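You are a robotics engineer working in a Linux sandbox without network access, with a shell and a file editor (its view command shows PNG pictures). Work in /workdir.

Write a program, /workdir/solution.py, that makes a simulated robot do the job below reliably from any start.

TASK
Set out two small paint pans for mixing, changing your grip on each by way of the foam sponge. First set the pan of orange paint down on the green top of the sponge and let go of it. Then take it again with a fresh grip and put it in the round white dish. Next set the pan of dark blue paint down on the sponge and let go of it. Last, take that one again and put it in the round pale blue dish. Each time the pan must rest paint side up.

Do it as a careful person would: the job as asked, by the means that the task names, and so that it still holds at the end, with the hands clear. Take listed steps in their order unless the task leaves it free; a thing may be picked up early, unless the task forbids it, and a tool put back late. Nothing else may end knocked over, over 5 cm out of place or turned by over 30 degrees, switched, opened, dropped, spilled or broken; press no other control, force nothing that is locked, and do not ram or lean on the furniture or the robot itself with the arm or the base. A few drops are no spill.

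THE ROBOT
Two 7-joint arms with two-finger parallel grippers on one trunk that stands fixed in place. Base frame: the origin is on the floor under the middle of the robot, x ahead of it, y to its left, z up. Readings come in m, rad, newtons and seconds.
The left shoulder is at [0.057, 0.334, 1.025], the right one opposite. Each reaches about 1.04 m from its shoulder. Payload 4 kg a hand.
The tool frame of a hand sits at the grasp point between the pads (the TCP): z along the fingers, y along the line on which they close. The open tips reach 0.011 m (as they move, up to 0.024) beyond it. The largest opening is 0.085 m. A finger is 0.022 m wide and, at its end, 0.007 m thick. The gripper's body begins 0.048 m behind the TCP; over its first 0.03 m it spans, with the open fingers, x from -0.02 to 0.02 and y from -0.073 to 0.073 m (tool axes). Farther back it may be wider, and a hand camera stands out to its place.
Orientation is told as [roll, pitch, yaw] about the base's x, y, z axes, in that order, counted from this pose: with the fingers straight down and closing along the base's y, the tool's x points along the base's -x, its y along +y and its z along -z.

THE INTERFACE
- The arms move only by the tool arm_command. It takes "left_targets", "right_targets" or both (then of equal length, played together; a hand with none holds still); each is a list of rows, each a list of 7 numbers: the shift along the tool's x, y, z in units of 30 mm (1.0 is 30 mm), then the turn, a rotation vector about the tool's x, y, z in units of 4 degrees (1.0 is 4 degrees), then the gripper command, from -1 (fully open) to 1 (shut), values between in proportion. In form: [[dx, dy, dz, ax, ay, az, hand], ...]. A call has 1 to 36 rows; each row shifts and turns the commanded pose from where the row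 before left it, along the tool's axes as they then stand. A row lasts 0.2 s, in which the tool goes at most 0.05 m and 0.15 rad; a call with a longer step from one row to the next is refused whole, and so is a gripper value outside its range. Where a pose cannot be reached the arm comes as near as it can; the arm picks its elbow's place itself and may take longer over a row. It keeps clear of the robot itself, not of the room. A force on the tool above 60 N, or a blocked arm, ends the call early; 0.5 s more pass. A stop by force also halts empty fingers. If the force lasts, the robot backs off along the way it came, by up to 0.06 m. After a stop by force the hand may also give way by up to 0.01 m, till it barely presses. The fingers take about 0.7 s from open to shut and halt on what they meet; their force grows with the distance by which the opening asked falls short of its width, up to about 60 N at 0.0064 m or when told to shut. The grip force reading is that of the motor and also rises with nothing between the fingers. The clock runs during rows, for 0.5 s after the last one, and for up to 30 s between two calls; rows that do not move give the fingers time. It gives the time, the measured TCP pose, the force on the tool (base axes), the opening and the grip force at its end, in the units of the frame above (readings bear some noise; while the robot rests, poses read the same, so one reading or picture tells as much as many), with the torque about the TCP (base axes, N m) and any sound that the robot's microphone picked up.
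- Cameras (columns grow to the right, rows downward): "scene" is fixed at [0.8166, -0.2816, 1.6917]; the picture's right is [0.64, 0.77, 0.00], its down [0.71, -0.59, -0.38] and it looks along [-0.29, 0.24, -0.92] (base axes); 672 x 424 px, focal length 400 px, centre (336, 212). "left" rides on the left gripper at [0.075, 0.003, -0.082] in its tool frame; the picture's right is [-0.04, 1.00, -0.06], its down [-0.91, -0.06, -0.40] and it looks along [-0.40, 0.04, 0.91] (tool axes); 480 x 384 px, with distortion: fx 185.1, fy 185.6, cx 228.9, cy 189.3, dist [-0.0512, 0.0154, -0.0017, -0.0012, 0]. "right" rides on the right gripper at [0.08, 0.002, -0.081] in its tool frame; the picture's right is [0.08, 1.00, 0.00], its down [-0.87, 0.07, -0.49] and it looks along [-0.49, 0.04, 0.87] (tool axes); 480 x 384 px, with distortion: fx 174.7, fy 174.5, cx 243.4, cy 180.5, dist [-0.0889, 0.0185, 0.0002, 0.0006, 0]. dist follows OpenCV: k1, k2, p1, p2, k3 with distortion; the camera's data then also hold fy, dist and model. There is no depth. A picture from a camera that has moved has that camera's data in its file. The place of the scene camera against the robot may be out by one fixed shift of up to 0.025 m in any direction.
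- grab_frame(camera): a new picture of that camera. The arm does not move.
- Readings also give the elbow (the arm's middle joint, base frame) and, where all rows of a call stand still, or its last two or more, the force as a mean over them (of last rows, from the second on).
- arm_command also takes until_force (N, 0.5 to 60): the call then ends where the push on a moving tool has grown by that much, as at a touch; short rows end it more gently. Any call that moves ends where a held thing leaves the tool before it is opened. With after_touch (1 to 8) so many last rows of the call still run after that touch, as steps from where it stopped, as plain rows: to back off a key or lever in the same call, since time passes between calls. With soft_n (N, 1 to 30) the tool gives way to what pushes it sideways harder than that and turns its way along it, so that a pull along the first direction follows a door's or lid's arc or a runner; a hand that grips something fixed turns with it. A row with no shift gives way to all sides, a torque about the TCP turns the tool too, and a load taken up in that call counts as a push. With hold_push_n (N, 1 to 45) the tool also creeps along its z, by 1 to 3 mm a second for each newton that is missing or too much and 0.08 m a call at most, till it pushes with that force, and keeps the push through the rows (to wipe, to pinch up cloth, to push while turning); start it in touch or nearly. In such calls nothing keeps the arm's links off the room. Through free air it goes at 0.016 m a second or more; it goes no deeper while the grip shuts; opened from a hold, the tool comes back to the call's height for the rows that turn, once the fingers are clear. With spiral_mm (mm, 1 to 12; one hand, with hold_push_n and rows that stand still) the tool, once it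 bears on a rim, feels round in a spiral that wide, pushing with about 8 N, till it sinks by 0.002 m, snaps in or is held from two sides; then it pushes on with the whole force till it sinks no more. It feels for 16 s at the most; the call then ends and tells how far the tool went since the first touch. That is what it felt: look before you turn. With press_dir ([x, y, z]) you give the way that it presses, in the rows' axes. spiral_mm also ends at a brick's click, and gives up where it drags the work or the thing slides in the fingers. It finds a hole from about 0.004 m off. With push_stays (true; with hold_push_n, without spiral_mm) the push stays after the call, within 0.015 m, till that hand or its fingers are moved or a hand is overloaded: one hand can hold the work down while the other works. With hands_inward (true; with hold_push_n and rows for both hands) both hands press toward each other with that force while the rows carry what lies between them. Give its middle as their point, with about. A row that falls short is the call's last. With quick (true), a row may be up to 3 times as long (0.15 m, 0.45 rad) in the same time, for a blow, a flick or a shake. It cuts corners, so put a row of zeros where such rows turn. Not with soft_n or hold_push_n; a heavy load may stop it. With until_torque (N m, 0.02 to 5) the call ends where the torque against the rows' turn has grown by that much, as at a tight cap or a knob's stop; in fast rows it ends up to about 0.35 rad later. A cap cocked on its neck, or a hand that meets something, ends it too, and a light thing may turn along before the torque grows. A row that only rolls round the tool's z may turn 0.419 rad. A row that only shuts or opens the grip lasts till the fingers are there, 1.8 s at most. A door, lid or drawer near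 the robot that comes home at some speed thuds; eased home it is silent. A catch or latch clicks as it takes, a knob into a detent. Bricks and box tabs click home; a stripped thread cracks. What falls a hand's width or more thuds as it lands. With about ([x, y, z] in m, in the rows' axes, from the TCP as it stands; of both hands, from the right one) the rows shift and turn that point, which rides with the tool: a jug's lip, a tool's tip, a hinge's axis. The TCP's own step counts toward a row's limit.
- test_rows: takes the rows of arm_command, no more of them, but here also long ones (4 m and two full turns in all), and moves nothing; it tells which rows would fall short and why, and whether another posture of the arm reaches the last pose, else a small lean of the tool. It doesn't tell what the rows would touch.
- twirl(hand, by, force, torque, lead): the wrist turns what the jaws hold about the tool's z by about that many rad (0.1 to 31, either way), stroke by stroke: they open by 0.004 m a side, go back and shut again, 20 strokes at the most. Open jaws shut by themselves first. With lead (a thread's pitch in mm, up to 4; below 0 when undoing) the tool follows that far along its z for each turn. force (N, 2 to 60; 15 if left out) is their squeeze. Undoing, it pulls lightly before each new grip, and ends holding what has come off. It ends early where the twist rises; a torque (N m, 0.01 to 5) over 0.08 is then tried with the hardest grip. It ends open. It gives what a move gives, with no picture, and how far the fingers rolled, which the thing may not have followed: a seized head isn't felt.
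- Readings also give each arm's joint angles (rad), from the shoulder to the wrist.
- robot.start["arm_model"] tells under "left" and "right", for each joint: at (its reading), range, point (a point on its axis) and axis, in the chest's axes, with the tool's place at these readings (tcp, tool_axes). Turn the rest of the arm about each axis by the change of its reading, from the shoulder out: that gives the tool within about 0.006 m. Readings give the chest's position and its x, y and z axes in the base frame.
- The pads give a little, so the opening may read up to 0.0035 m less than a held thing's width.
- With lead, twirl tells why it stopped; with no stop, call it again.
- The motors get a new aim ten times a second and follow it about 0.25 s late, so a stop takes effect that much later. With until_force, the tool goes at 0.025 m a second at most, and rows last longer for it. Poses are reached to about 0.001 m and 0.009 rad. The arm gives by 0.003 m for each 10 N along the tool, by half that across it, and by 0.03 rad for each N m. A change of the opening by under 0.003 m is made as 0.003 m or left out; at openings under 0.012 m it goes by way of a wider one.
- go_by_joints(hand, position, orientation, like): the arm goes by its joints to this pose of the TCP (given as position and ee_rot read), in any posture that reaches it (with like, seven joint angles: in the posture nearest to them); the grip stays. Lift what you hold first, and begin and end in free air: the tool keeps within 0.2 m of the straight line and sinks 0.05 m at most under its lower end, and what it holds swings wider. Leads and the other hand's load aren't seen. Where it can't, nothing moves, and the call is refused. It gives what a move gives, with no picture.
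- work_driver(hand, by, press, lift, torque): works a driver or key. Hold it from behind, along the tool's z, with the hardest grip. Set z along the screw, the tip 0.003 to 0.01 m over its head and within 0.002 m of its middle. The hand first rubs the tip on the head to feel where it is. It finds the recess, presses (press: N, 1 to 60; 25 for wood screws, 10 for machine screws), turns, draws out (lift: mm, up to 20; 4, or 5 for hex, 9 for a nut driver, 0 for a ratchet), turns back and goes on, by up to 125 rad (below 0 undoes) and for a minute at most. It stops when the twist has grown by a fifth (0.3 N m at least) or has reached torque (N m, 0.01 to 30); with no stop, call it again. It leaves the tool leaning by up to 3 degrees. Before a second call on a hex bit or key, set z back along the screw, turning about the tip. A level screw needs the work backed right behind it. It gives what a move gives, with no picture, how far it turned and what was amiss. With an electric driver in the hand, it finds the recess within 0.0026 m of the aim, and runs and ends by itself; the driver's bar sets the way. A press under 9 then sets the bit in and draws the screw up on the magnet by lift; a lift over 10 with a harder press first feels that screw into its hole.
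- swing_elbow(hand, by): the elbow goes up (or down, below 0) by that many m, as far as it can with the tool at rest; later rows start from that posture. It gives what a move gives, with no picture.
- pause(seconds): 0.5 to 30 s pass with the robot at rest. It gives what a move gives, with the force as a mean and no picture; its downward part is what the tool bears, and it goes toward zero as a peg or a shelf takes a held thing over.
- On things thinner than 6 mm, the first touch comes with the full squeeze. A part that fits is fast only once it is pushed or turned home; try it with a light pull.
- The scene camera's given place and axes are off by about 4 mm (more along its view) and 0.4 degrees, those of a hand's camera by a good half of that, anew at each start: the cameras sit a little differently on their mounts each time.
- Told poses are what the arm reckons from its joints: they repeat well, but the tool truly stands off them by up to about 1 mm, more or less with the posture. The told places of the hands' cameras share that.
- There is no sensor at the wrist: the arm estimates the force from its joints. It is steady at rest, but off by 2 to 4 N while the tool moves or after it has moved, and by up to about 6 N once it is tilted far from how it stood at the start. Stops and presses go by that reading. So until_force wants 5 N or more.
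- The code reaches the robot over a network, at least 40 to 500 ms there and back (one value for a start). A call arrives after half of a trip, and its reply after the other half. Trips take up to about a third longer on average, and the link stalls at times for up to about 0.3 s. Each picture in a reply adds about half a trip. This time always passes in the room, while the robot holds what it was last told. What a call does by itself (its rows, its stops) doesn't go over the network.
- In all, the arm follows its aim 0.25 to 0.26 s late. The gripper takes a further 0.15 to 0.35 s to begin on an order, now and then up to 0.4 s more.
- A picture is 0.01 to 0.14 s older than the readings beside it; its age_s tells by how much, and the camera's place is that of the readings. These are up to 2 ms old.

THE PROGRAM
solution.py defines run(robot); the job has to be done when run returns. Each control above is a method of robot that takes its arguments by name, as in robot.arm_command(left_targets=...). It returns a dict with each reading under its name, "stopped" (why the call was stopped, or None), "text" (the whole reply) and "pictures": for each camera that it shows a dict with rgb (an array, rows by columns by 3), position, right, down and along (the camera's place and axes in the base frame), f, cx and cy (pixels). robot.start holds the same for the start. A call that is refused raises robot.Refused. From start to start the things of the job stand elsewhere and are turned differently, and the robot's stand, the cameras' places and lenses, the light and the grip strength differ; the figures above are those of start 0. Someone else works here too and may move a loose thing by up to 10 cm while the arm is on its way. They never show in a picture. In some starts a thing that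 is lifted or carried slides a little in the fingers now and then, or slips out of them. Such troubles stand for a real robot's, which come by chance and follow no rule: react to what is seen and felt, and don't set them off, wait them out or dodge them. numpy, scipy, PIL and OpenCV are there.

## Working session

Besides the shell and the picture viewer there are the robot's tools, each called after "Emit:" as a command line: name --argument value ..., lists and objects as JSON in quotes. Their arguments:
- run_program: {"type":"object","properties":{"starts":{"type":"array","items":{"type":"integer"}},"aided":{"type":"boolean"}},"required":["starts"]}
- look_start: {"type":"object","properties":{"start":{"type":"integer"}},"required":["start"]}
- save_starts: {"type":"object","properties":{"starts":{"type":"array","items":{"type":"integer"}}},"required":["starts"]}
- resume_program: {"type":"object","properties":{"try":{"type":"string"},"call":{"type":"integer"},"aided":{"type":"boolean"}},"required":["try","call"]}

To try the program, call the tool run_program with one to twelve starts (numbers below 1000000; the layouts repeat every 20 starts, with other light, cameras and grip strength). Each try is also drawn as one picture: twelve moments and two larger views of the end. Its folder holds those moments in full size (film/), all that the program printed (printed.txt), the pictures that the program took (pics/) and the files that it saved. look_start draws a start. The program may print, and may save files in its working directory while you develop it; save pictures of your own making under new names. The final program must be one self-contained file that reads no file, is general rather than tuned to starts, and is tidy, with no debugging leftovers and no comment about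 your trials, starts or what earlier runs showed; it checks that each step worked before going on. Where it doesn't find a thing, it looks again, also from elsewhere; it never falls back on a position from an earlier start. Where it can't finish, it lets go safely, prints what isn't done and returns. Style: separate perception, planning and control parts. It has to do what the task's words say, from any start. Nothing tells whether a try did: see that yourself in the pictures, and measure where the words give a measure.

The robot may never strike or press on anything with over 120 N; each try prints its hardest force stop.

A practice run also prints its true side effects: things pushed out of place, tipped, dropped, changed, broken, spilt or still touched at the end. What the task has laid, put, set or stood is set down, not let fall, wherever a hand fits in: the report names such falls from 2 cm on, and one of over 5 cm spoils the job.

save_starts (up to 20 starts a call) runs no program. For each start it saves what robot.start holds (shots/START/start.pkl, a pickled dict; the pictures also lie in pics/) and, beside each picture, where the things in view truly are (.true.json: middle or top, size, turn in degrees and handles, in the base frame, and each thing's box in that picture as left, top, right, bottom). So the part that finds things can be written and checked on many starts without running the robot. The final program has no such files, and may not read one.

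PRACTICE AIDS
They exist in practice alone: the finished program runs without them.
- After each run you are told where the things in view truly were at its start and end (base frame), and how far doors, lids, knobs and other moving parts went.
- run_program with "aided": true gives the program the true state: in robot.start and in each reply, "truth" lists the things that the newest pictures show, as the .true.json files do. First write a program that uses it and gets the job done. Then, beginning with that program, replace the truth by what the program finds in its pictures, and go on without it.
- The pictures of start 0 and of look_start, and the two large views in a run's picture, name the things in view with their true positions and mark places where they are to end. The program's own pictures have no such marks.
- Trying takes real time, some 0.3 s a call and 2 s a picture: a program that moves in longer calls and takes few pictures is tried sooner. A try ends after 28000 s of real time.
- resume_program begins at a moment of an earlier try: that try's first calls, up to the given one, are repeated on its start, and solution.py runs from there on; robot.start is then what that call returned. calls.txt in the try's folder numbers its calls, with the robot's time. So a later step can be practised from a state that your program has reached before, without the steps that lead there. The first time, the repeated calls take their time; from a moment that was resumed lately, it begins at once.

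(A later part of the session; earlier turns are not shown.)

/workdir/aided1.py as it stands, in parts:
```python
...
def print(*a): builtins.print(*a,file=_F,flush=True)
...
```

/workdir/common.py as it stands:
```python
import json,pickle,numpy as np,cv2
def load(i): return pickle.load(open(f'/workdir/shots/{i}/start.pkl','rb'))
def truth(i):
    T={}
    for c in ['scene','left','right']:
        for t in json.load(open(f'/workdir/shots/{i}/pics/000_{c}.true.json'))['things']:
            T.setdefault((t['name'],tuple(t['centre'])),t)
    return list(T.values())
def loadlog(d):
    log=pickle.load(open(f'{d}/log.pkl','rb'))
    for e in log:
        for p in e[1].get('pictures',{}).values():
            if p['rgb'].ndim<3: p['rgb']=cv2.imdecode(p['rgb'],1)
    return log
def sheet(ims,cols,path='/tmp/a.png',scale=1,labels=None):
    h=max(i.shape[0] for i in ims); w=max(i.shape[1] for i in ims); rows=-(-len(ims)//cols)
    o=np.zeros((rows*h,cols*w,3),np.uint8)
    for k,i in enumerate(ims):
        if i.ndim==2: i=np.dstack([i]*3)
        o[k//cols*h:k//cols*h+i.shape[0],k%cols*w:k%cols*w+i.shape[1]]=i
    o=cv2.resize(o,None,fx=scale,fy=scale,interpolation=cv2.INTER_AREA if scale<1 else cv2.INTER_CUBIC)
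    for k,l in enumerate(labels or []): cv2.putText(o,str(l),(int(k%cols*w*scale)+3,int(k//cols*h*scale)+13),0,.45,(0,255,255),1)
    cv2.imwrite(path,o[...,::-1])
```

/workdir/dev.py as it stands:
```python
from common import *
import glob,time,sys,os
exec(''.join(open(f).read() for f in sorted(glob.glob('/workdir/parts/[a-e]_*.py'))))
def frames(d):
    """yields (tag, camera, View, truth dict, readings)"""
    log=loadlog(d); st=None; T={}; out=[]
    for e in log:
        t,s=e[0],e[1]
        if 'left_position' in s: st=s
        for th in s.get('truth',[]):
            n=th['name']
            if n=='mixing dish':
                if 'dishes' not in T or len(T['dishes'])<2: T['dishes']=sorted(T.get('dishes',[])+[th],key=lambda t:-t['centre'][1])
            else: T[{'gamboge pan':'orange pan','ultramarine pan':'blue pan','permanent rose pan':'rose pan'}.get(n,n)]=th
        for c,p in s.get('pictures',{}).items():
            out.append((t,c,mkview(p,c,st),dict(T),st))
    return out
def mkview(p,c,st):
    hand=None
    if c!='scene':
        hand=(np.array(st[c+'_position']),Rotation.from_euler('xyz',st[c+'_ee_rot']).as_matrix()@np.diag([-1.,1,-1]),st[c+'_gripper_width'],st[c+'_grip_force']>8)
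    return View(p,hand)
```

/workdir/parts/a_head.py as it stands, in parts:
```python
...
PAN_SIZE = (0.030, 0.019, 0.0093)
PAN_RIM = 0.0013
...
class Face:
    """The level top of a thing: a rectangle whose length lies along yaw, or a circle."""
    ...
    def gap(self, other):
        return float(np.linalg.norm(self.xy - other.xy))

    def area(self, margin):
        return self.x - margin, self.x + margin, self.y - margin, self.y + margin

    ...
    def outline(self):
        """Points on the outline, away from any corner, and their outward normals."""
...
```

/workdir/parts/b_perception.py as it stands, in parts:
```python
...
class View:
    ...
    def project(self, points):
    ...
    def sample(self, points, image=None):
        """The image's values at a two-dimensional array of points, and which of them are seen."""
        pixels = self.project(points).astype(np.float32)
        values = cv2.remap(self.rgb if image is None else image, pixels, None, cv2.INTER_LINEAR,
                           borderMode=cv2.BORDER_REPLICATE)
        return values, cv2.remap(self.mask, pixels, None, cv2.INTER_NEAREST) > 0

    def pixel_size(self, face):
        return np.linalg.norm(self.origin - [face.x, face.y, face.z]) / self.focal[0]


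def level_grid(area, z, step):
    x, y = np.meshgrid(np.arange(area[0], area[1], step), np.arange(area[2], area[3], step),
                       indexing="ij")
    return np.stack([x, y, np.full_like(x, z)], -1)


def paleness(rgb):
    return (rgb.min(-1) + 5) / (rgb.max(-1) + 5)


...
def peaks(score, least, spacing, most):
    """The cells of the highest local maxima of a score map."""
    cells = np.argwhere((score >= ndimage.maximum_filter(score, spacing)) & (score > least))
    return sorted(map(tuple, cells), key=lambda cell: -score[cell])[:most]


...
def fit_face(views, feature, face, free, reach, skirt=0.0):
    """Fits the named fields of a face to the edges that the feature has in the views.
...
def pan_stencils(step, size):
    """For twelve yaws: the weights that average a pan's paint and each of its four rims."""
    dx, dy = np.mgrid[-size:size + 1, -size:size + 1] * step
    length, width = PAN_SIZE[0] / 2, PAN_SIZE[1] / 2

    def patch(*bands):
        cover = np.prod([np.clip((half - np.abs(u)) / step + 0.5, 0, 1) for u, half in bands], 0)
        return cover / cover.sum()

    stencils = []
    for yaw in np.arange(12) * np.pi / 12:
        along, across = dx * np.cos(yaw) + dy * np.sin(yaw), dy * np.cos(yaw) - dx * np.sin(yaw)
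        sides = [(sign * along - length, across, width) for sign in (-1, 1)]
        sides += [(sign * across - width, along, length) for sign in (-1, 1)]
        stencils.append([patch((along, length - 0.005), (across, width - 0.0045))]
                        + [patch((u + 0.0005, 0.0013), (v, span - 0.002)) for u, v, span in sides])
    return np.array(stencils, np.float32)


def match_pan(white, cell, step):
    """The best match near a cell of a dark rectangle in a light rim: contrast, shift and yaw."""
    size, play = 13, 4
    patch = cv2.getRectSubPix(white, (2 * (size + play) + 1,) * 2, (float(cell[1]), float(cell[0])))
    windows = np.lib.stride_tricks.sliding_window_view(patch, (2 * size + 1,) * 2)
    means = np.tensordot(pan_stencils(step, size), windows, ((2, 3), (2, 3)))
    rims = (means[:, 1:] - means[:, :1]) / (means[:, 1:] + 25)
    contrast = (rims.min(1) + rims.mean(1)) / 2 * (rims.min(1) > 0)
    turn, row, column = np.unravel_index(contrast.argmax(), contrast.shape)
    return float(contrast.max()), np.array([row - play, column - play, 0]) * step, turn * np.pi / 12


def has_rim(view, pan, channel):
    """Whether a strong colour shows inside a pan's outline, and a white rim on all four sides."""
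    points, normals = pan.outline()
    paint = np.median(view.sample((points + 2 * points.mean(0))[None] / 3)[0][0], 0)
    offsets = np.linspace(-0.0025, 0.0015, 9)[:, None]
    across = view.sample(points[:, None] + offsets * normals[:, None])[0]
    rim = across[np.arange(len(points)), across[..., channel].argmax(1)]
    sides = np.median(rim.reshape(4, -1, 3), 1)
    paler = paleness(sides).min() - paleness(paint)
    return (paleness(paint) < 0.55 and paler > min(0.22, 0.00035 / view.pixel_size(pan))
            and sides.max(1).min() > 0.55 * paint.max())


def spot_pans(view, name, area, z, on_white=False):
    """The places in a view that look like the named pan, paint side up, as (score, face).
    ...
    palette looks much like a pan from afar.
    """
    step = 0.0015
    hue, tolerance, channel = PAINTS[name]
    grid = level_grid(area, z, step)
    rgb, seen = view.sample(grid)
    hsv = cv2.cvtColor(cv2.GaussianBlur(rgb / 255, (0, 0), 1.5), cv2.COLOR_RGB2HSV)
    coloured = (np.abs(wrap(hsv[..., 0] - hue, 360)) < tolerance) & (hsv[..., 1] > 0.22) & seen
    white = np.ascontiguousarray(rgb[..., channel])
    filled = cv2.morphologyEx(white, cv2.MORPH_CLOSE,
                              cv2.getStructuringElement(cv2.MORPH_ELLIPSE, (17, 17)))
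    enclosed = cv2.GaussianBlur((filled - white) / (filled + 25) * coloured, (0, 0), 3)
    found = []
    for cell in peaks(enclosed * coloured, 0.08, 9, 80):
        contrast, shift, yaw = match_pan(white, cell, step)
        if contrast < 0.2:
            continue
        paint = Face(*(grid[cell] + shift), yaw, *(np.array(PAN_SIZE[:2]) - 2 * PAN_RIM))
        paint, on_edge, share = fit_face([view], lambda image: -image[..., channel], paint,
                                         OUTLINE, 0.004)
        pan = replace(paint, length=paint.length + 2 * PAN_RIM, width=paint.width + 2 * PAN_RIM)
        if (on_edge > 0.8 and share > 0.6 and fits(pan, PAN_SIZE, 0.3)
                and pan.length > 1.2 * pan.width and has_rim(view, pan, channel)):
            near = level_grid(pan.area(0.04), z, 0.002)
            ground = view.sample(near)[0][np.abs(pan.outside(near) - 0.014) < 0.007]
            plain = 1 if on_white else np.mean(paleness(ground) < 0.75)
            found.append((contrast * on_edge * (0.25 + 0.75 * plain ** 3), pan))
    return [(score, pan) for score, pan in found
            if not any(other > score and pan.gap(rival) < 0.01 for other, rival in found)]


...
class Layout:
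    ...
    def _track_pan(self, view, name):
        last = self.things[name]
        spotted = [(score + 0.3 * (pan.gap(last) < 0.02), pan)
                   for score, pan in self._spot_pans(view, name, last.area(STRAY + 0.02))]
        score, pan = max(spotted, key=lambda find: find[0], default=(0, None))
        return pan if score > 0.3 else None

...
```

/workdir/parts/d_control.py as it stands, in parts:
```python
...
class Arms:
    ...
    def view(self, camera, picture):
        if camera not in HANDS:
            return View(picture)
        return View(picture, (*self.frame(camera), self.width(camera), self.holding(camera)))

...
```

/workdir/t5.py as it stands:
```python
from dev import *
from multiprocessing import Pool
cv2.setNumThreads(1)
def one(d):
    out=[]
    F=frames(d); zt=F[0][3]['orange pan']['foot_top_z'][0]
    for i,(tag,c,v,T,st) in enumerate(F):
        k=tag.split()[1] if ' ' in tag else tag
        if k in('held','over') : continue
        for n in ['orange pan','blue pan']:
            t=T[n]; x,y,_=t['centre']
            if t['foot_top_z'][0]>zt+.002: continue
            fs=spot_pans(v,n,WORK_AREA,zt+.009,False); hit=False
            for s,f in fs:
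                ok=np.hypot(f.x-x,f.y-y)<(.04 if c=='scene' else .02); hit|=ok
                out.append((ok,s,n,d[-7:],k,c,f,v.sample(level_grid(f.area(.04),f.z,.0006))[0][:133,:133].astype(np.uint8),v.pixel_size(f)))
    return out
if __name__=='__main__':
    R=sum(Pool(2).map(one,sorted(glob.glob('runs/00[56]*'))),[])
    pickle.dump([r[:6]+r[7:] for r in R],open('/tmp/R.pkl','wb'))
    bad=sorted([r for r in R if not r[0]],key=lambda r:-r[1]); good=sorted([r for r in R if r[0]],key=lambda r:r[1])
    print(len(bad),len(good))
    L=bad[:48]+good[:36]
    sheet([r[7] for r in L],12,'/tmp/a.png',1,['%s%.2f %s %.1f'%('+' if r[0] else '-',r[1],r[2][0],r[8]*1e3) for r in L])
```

View /tmp/a.png

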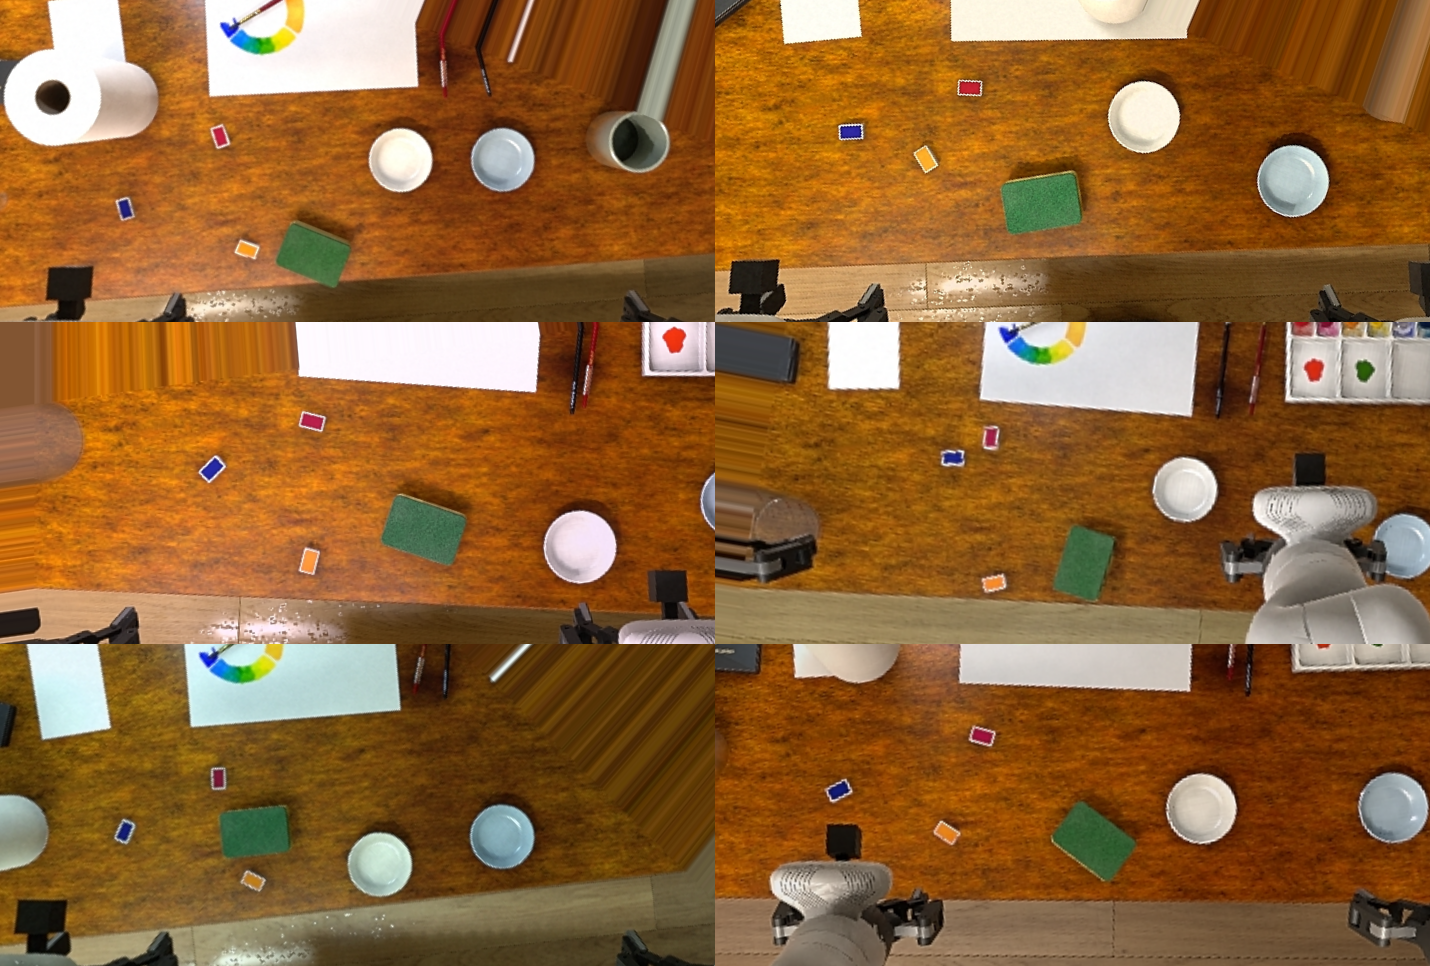

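```bash
cd /workdir && cp -r parts parts_v1 && cat > t10.py <<'E'
from dev import *
from multiprocessing import Pool
from collections import defaultdict
cv2.setNumThreads(1)
def one(d):
    out=[]
    try: F=frames(d)
    except Exception: return out
    for i,(tag,c,v,T,st) in enumerate(F):
        if not tag.startswith('pic') or c=='scene': continue
        k=tag.split()[1].split('<')[0]
        for n in ['orange pan','blue pan']:
            t=T.get(n)
            if not t or t['tilt']>5 or st[c+'_grip_force']>6: continue
            x,y,z=t['centre']; top=t['foot_top_z'][1]
            f=Face(x,y,top,np.radians(t['yaw']+90),.036,.025)
            if not v.sample(f.outline()[0][None])[1].all(): continue
            dist=np.linalg.norm(v.origin-[x,y,top]); ang=np.degrees(np.arccos((v.origin[2]-top)/dist))
            if dist>.5 or ang>50: continue
            indish=any(np.hypot(q['centre'][0]-x,q['centre'][1]-y)<.04 for q in T['dishes'])
            t0=time.time(); fs=spot_pans(v,n,f.area(.15),top+np.random.default_rng(i).uniform(-.004,.004),indish); dt=time.time()-t0
            ok=[s for s,g in fs if g.gap(f)<.01]; bad=[s for s,g in fs if g.gap(f)>=.01]
            out.append((n[0]+('near' if dist<.17 else 'mid' if dist<.3 else 'far')+'D'*indish,max(ok+[0]),max(bad+[0]),dt,d[-7:],v.sample(level_grid(f.area(.04),f.z,.0007))[0][:114,:114].astype(np.uint8)))
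    return out
if __name__=='__main__':
    R=sum(Pool(2).map(one,sorted(sum([glob.glob(f'runs/{a}*') for a in sys.argv[1:]],[])),1),[])
    G=defaultdict(list)
    for r in R: G[r[0]].append(r[1:4])
    for k,v in sorted(G.items()):
        v=np.array(v); print(k,len(v),'miss',(v[:,0]==0).sum(),'<.3:',((v[:,0]<.3)&(v[:,0]>0)).sum(),'false>.1',(v[:,1]>.1).sum(),'maxfalse %.2f'%v[:,1].max(),'t %.2f'%v[:,2].mean())
    L=sorted(R,key=lambda r:r[1])[:36]
    sheet([r[5] for r in L],12,labels=['%.2f %s'%(r[1],r[0]) for r in L])
E
time python3 t10.py 005 006 007 008 009
python3 - <<'E'
s=open('/workdir/parts/b_perception.py').read()
a=s.index('def match_pan('); b=s.index('def has_rim')
s=s[:a]+'''def match_pans(white, step):
    """For each cell: the contrast of a dark rectangle in a light rim there, and its best yaw."""
    contrasts = []
    for stencils in pan_stencils(step, 13):
        paint, *rims = (cv2.filter2D(white, -1, stencil) for stencil in stencils)
        rims = np.array([(rim - paint) / (rim + 25) for rim in rims])
        contrasts.append((rims.min(0) + rims.mean(0)) / 2 * (rims.min(0) > 0))
    return np.max(contrasts, 0), np.argmax(contrasts, 0) * np.pi / len(contrasts)


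'''+s[b:]
a=s.index('    white = np.ascontiguousarray'); b=s.index('        paint, on_edge, share = fit_face([view], lambda')
s=s[:a]+'''    contrasts, yaws = match_pans(np.ascontiguousarray(rgb[..., channel]), step)
    found = []
    for cell in peaks(contrasts * coloured, 0.15, 7, 30):
        paint = Face(*grid[cell], yaws[cell], *(np.array(PAN_SIZE[:2]) - 2 * PAN_RIM))
'''+s[b:]
s=s.replace("found.append((contrast * on_edge","found.append((contrasts[cell] * on_edge")
open('/workdir/parts/b_perception.py','w').write(s)
E
time python3 t10.py 005 006 007 008 009
```

```text
bfar 73 miss 0 <.3: 0 false>.1 0 maxfalse 0.00 t 0.02
bfarD 24 miss 0 <.3: 0 false>.1 0 maxfalse 0.00 t 0.03
bmid 158 miss 1 <.3: 0 false>.1 0 maxfalse 0.09 t 0.03
bmidD 25 miss 0 <.3: 0 false>.1 0 maxfalse 0.00 t 0.03
bnear 117 miss 0 <.3: 2 false>.1 0 maxfalse 0.00 t 0.03
bnearD 1 miss 0 <.3: 0 false>.1 0 maxfalse 0.00 t 0.04
ofar 37 miss 4 <.3: 1 false>.1 0 maxfalse 0.00 t 0.71
ofarD 38 miss 0 <.3: 0 false>.1 0 maxfalse 0.00 t 0.49
omid 142 miss 5 <.3: 5 false>.1 1 maxfalse 0.69 t 0.50
omidD 72 miss 0 <.3: 0 false>.1 0 maxfalse 0.00 t 0.31
onear 138 miss 0 <.3: 1 false>.1 1 maxfalse 0.39 t 0.30
bfar 73 miss 0 <.3: 0 false>.1 0 maxfalse 0.00 t 0.10
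bfarD 24 miss 0 <.3: 0 false>.1 0 maxfalse 0.00 t 0.10
bmid 158 miss 1 <.3: 0 false>.1 1 maxfalse 0.11 t 0.10
bmidD 25 miss 0 <.3: 0 false>.1 0 maxfalse 0.00 t 0.10
bnear 117 miss 0 <.3: 2 false>.1 0 maxfalse 0.00 t 0.10
bnearD 1 miss 0 <.3: 0 false>.1 0 maxfalse 0.00 t 0.10
ofar 37 miss 4 <.3: 1 false>.1 0 maxfalse 0.00 t 0.16
ofarD 38 miss 0 <.3: 0 false>.1 1 maxfalse 0.21 t 0.16
omid 142 miss 5 <.3: 5 false>.1 1 maxfalse 0.69 t 0.15
omidD 72 miss 0 <.3: 0 false>.1 0 maxfalse 0.00 t 0.15
onear 138 miss 0 <.3: 1 false>.1 1 maxfalse 0.39 t 0.13
real	1m40.579s
user	3m17.934s
sys	0m1.056s

real	0m55.840s
user	1m47.493s
sys	0m1.044s
```

View /tmp/a.png

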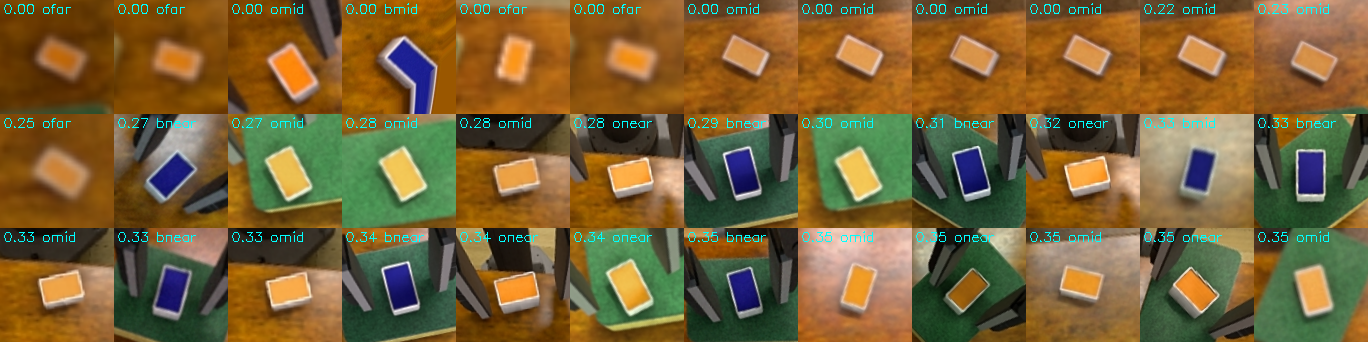

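```bash
cd /workdir && cat > t9.py <<'E'
from dev import *
import dev
oh,of=dev.has_rim,dev.fit_face
def h(view,pan,channel):
    r=oh(view,pan,channel); points,normals=pan.outline(); paint = np.median(view.sample((points + 2 * points.mean(0))[None] / 3)[0][0], 0)
    offsets = np.linspace(-0.0025, 0.0015, 9)[:, None]
    across = view.sample(points[:, None] + offsets * normals[:, None])[0]
    rim = across[np.arange(len(points)), across[..., channel].argmax(1)]
    sides = np.median(rim.reshape(4, -1, 3), 1)
    print('  rim',r,paint,paleness(paint),paleness(sides),view.pixel_size(pan)); return r
def f(*a):
    r=of(*a); print('  fit',np.round([a[2].x,a[2].y,a[2].yaw,r[0].length,r[0].width,r[1],r[2]],4)); return r
dev.has_rim,dev.fit_face=h,f
ims=[]
for tag,c,v,T,st in frames('runs/009_start27'):
    if not tag.startswith('pic aim'): continue
    t=T['orange pan']
    if abs(t['centre'][1]-.27)>.01: continue
    print(tag,t['centre']); spot_pans(v,'orange pan',(.57,.63,.24,.30),.7116)
    rgb=v.sample(level_grid((.57,.63,.24,.30),.7116,.0015))[0]
    c,y=match_pans(np.ascontiguousarray(rgb[...,2]),.0015); print(c.max())
    p=v.project(np.array(t['centre'])); ims.append(cv2.resize(cv2.getRectSubPix(v.rgb.astype(np.uint8),(40,40),tuple(map(float,p.round()+.5))),(320,320),interpolation=cv2.INTER_NEAREST))
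sheet(ims[1:5],4)
E
python3 t9.py
```

```text
pic aim<take<bring left [0.6, 0.27, 0.711]
  fit [0.588  0.255  2.618  0.0274 0.0164 0.     0.    ]
0.4200495
pic aim<take<bring left [0.6, 0.27, 0.711]
  fit [0.603  0.2985 1.0472 0.0234 0.014  0.6875 1.    ]
  fit [0.5805 0.2775 1.5708 0.0272 0.0186 0.4688 1.    ]
  fit [0.579  0.252  1.309  0.0233 0.0134 0.6875 1.    ]
  fit [0.612  0.264  1.309  0.0273 0.0127 0.5625 1.    ]
0.28442097
pic aim<take<bring left [0.6, 0.27, 0.711]
  fit [0.6015 0.297  2.3562 0.0273 0.0151 0.6875 1.    ]
  fit [0.579  0.282  1.8326 0.0295 0.0201 0.6875 1.    ]
  fit [0.579  0.252  1.309  0.0229 0.0134 0.8125 1.    ]
  rim False [146.78613   85.45654   15.865234] 0.13746469 [0.38769904 0.37992418 0.29157394 0.13785398] 0.00116514932772541
  fit [0.5775 0.261  1.309  0.027  0.0109 0.7188 1.    ]
  fit [0.57   0.264  0.5236 0.0304 0.0158 0.5625 1.    ]
  fit [0.5985 0.273  1.0472 0.0256 0.0141 1.     1.    ]
  rim True [216.40381 148.41357  74.09668] 0.35725075 [0.7741438  0.68137926 0.6480628  0.65939915] 0.0011050772424492873
0.3589684
pic aim<take<bring left [0.6, 0.27, 0.711]
  fit [0.6    0.297  2.3562 0.0332 0.0181 0.8125 1.    ]
  rim False [144.1294    83.20117   21.481445] 0.1775736 [0.24248959 0.1986699  0.1689608  0.18161105] 0.001056326415499466
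  fit [0.5805 0.249  1.309  0.0267 0.0179 0.625  1.    ]
  fit [0.582  0.285  2.618  0.0257 0.0154 0.5    1.    ]
  fit [0.5805 0.273  1.0472 0.0297 0.0143 0.6875 1.    ]
  fit [0.57   0.264  0.5236 0.024  0.0168 0.625  1.    ]
0.3226841
pic aim<take<bring left [0.6, 0.27, 0.711]
  fit [0.597  0.2715 1.0472 0.0258 0.0149 1.     1.    ]
  rim True [154.20703  87.9668   16.84961] 0.13724023 [0.8527088 0.7082062 0.6671371 0.7797473] 0.0007609119114469158
  fit [0.603  0.297  2.3562 0.0261 0.0129 0.8438 1.    ]
  rim False [117.46338   64.717285   9.246094] 0.11632942 [0.15169965 0.46541667 0.1506772  0.13453726] 0.000703990071481003
  fit [0.63   0.2535 0.5236 0.0286 0.0178 0.7143 0.6562]
  fit [0.6105 0.264  1.309  0.0273 0.0156 0.     0.    ]
  fit [0.5835 0.2535 2.8798 0.0257 0.0148 0.5    1.    ]
  fit [0.5805 0.273  1.0472 0.0318 0.0157 0.4167 0.75  ]
  fit [0.582  0.2865 2.618  0.0252 0.0164 0.4815 0.8438]
0.5710722
pic aim<take<bring left [0.6, 0.27, 0.711]
  fit [0.597  0.2715 1.0472 0.0259 0.0153 1.     1.    ]
  rim True [131.87695   74.36914   14.589844] 0.14312011 [0.86954755 0.76944345 0.6978131  0.7737205 ] 0.0006720898205807432
  fit [0.603  0.297  2.3562 0.0252 0.0142 0.8438 1.    ]
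  rim False [106.77539   59.20703    8.688477] 0.122464135 [0.13611266 0.88287073 0.14215374 0.12556382] 0.0006052529314726902
  fit [0.63   0.2595 0.7854 0.0273 0.0152 0.8462 0.4062]
  fit [0.585  0.2925 2.0944 0.0284 0.0096 0.4231 0.8125]
  fit [0.5835 0.2835 0.5236 0.0261 0.017  0.     0.    ]
  fit [0.5925 0.2955 0.5236 0.0288 0.0144 0.6667 0.75  ]
  fit [0.5805 0.2775 1.5708 0.0269 0.0169 0.     0.    ]
  fit [0.6105 0.264  1.309  0.0267 0.0156 0.     0.    ]
  fit [0.5835 0.2535 2.8798 0.0312 0.0149 0.8276 0.9062]
  rim False [130.98828    75.311035   13.2109375] 0.13391548 [0.5405134  0.16909452 0.15948129 0.7128313 ] 0.0007437573293521115
  fit [0.627  0.2745 2.3562 0.0299 0.0249 0.7037 0.8438]
0.56399393
```

View /tmp/a.png

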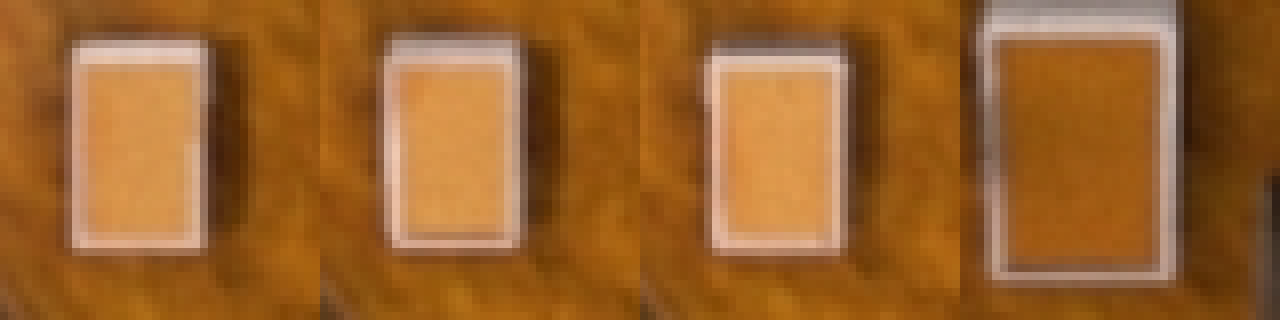

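```bash
cd /workdir && python3 - <<'E'
s=open('/workdir/parts/b_perception.py').read()
s=s.replace('''    contrasts = []
    for stencils in pan_stencils(step, 13):
        paint, *rims = (cv2.filter2D(white, -1, stencil) for stencil in stencils)
        rims = np.array([(rim - paint) / (rim + 25) for rim in rims])
''','''    thickened, contrasts = ndimage.maximum_filter(white, 3), []
    for inner, *outer in pan_stencils(step, 13):
        rims = np.array([cv2.filter2D(thickened, -1, stencil) for stencil in outer])
        rims = (rims - cv2.filter2D(white, -1, inner)) / (rims + 60)
''')
s=s.replace("patch((u + 0.0005, 0.0013), (v, span - 0.002))","patch((u + 0.0005, 0.001), (v, span - 0.003))")
s=s.replace("peaks(contrasts * coloured, 0.15, 7, 30)","peaks(contrasts * coloured, 0.2, 9, 50)")
open('/workdir/parts/b_perception.py','w').write(s)
E
time python3 t10.py 005 006 007 008 009
```

```text
bfar 73 miss 0 <.3: 0 false>.1 0 maxfalse 0.00 t 0.10
bfarD 24 miss 0 <.3: 0 false>.1 0 maxfalse 0.00 t 0.10
bmid 158 miss 1 <.3: 1 false>.1 0 maxfalse 0.00 t 0.10
bmidD 25 miss 0 <.3: 0 false>.1 0 maxfalse 0.00 t 0.10
bnear 117 miss 0 <.3: 1 false>.1 0 maxfalse 0.00 t 0.10
bnearD 1 miss 0 <.3: 0 false>.1 0 maxfalse 0.00 t 0.11
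ofar 37 miss 4 <.3: 1 false>.1 0 maxfalse 0.00 t 0.11
ofarD 38 miss 0 <.3: 0 false>.1 0 maxfalse 0.00 t 0.11
omid 142 miss 2 <.3: 1 false>.1 1 maxfalse 0.62 t 0.12
omidD 72 miss 0 <.3: 0 false>.1 0 maxfalse 0.00 t 0.11
onear 138 miss 0 <.3: 0 false>.1 0 maxfalse 0.00 t 0.12
real	0m49.818s
user	1m34.939s
sys	0m0.882s
```

View /tmp/a.png

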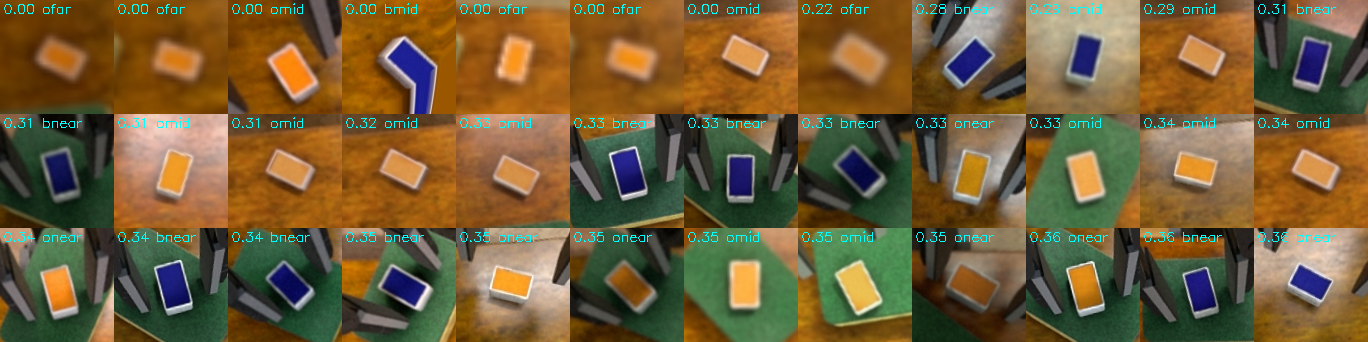

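```bash
cd /workdir && python3 - <<'E'
s=open('/workdir/parts/b_perception.py').read()
s=s.replace("contrasts.append((rims.min(0) + rims.mean(0)) / 2 * (rims.min(0) > 0))","contrasts.append(np.maximum(rims, 0).prod(0) ** 0.25)")
s=s.replace("peaks(contrasts * coloured, 0.2, 9, 50)","peaks(contrasts * coloured, 0.15, 7, 60)")
s=s.replace("return pan if score > 0.3 else None","return pan if score > 0.22 else None")
open('/workdir/parts/b_perception.py','w').write(s)
E
time python3 t10.py 005 006 007 008 009; cat t8.py
```

```text
bfar 73 miss 0 <.3: 0 false>.1 0 maxfalse 0.00 t 0.11
bfarD 24 miss 0 <.3: 0 false>.1 0 maxfalse 0.00 t 0.11
bmid 158 miss 1 <.3: 1 false>.1 0 maxfalse 0.00 t 0.11
bmidD 25 miss 0 <.3: 0 false>.1 0 maxfalse 0.00 t 0.11
bnear 117 miss 0 <.3: 1 false>.1 0 maxfalse 0.00 t 0.11
bnearD 1 miss 0 <.3: 0 false>.1 0 maxfalse 0.00 t 0.11
ofar 37 miss 4 <.3: 1 false>.1 0 maxfalse 0.00 t 0.17
ofarD 38 miss 0 <.3: 0 false>.1 0 maxfalse 0.00 t 0.15
omid 142 miss 2 <.3: 0 false>.1 1 maxfalse 0.63 t 0.16
omidD 72 miss 0 <.3: 0 false>.1 0 maxfalse 0.00 t 0.15
onear 138 miss 0 <.3: 0 false>.1 1 maxfalse 0.19 t 0.15
from dev import *
ims=[]
for d in sorted(glob.glob('runs/00[56]*')):
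    F=frames(d); T=F[5][3]; zt=T['orange pan']['foot_top_z'][0]; t0=time.time(); s=F[0][4]
    st={f[1]:f[2] for f in F[:3]}; sv={f[1]:f[2] for f in F[3:6]}
    L=Layout(zt+.02); r=L.survey([sv['left'],sv['right']],[st['scene'],sv['scene']],[st['left'],st['right']]); t1=time.time()
    T['white dish'],T['blue dish']=T['dishes']
    P=Planner(L,{h:np.add(s['arm_model'][h]['point'][1],s['chest position']) for h in HANDS})
    print(d[-7:],'%.1f'%(1e3*(L.table-zt)),{n:round(1e3*np.linalg.norm(L.things[n].xy-T[n]['centre'][:2])) for n in sorted(r)},'%.1fs'%(t1-t0))
    for pan,dish in STEPS:
        g=P.grip(pan,'sponge',None,dish); e=P.landing(g,'sponge'); old=L.things[pan]
        L.things[pan]=replace(old,x=e[0],y=e[1],z=e[2]+.008,yaw=e[3]+g.endwise*np.pi/2)
        g2=P.grip(pan,dish,g); a=g2.pose(L.things[pan]); b=P.landing(g2,dish); a[2]=b[2]=P.carry_height
        R=P.route(g2.hand,a,b,True); L.things[pan]=replace(old,x=b[0],y=b[1])
        print('    ',*[(q.hand,int(q.endwise),np.degrees([q.heading,q.end_heading,q.lean]).round().tolist(),round(float(q.spare),3)) for q in(g,g2)],np.round((R[0]+R[1]-a-b)/2,2),'%.1fs'%(time.time()-t1))
real	0m59.084s
user	1m54.102s
sys	0m0.925s
```

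```bash
cd /workdir && cat > t9.py <<'E'
from dev import *
import dev
oh,of=dev.has_rim,dev.fit_face
def h(view,pan,channel):
    r=oh(view,pan,channel)
    if np.hypot(pan.x-.599,pan.y-.272)<.008 and not r: print('  rim fail')
    return r
def f(*a):
    r=of(*a)
    if np.hypot(a[2].x-.599,a[2].y-.272)<.008 and r[1]<.9: print('  fit',np.round([a[2].x,a[2].y,a[2].yaw,r[0].length,r[0].width,r[1],r[2]],4))
    return r
dev.has_rim,dev.fit_face=h,f
for tag,c,v,T,st in frames('runs/009_start27'):
    if not tag.startswith('pic') or c!='left': continue
    t=T['orange pan']
    if abs(t['centre'][1]-.27)>.01: continue
    print(tag,[[round(float(s),2) for s,_ in spot_pans(v,'orange pan',(.6-m,.6+m,.27-m,.27+m),z)] for z in (.7116,.7156,.719) for m in (.03,.15)])
E
python3 t9.py
```

```text
pic aim<take<bring left [[], [], [], [], [], []]
pic spot<find<bring left [[], [], [], [], [], []]
pic survey<find<bring left [[0.41], [0.41], [0.41], [0.41], [0.4], [0.4]]
pic aim<take<bring left [[0.32], [0.32], [0.32], [0.32], [0.32], [0.32]]
  rim fail
  rim fail
  rim fail
  rim fail
  rim fail
  rim fail
pic spot<find<bring left [[], [], [], [], [], []]
pic survey<find<bring left [[0.41], [0.41], [0.4], [0.4], [0.39], [0.39]]
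pic aim<take<bring left [[0.33], [0.33], [0.33], [0.33], [0.33], [0.33]]
pic spot<find<bring left [[0.36], [0.36], [0.36], [0.36], [0.36], [0.36]]
pic aim<take<bring left [[0.34], [0.34], [0.34], [0.34], [0.33], [0.33]]
pic aim<take<bring left [[0.51], [0.51], [0.5], [0.5], [0.49], [0.49]]
pic aim<take<bring left [[0.48], [0.48], [0.46], [0.46], [0.47], [0.47]]
```

```bash
cd /workdir && python3 - <<'E'
s=open('/workdir/parts/b_perception.py').read()
s=s.replace('''    paler = paleness(sides).min() - paleness(paint)
    return (paleness(paint) < 0.55 and paler > min(0.22, 0.00035 / view.pixel_size(pan))
''','''    paler = (paleness(sides) - paleness(paint)) / (1.001 - paleness(paint))
    return (paleness(paint) < 0.55 and paler.min() > min(0.22, 0.0004 / view.pixel_size(pan))
''')
open('/workdir/parts/b_perception.py','w').write(s)
E
python3 t9.py | head -12; python3 t10.py 005 006 007 008 009 | grep ^o; time python3 t5.py
```

```text
pic aim<take<bring left [[], [], [], [], [], []]
pic spot<find<bring left [[], [], [], [], [], []]
pic survey<find<bring left [[0.41], [0.41], [0.41], [0.41], [0.4], [0.4]]
pic aim<take<bring left [[0.32], [0.32], [0.32], [0.32], [0.32], [0.32]]
pic spot<find<bring left [[0.31], [0.31], [0.32], [0.32], [0.31], [0.31]]
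pic survey<find<bring left [[0.41], [0.41], [0.4], [0.4], [0.39], [0.39]]
pic aim<take<bring left [[0.33], [0.33], [0.33], [0.33], [0.33], [0.33]]
pic spot<find<bring left [[0.36], [0.36], [0.36], [0.36], [0.36], [0.36]]
pic aim<take<bring left [[0.34], [0.34], [0.34], [0.34], [0.33], [0.33]]
pic aim<take<bring left [[0.51], [0.51], [0.5], [0.5], [0.49], [0.49]]
pic aim<take<bring left [[0.48], [0.48], [0.46], [0.46], [0.47], [0.47]]
ofar 37 miss 4 <.3: 1 false>.1 0 maxfalse 0.00 t 0.16
ofarD 38 miss 0 <.3: 0 false>.1 0 maxfalse 0.00 t 0.15
omid 142 miss 1 <.3: 0 false>.1 1 maxfalse 0.63 t 0.16
omidD 72 miss 0 <.3: 0 false>.1 0 maxfalse 0.00 t 0.15
onear 138 miss 0 <.3: 0 false>.1 2 maxfalse 0.25 t 0.15
96 246
real	2m32.589s
user	4m48.372s
sys	0m5.830s
```

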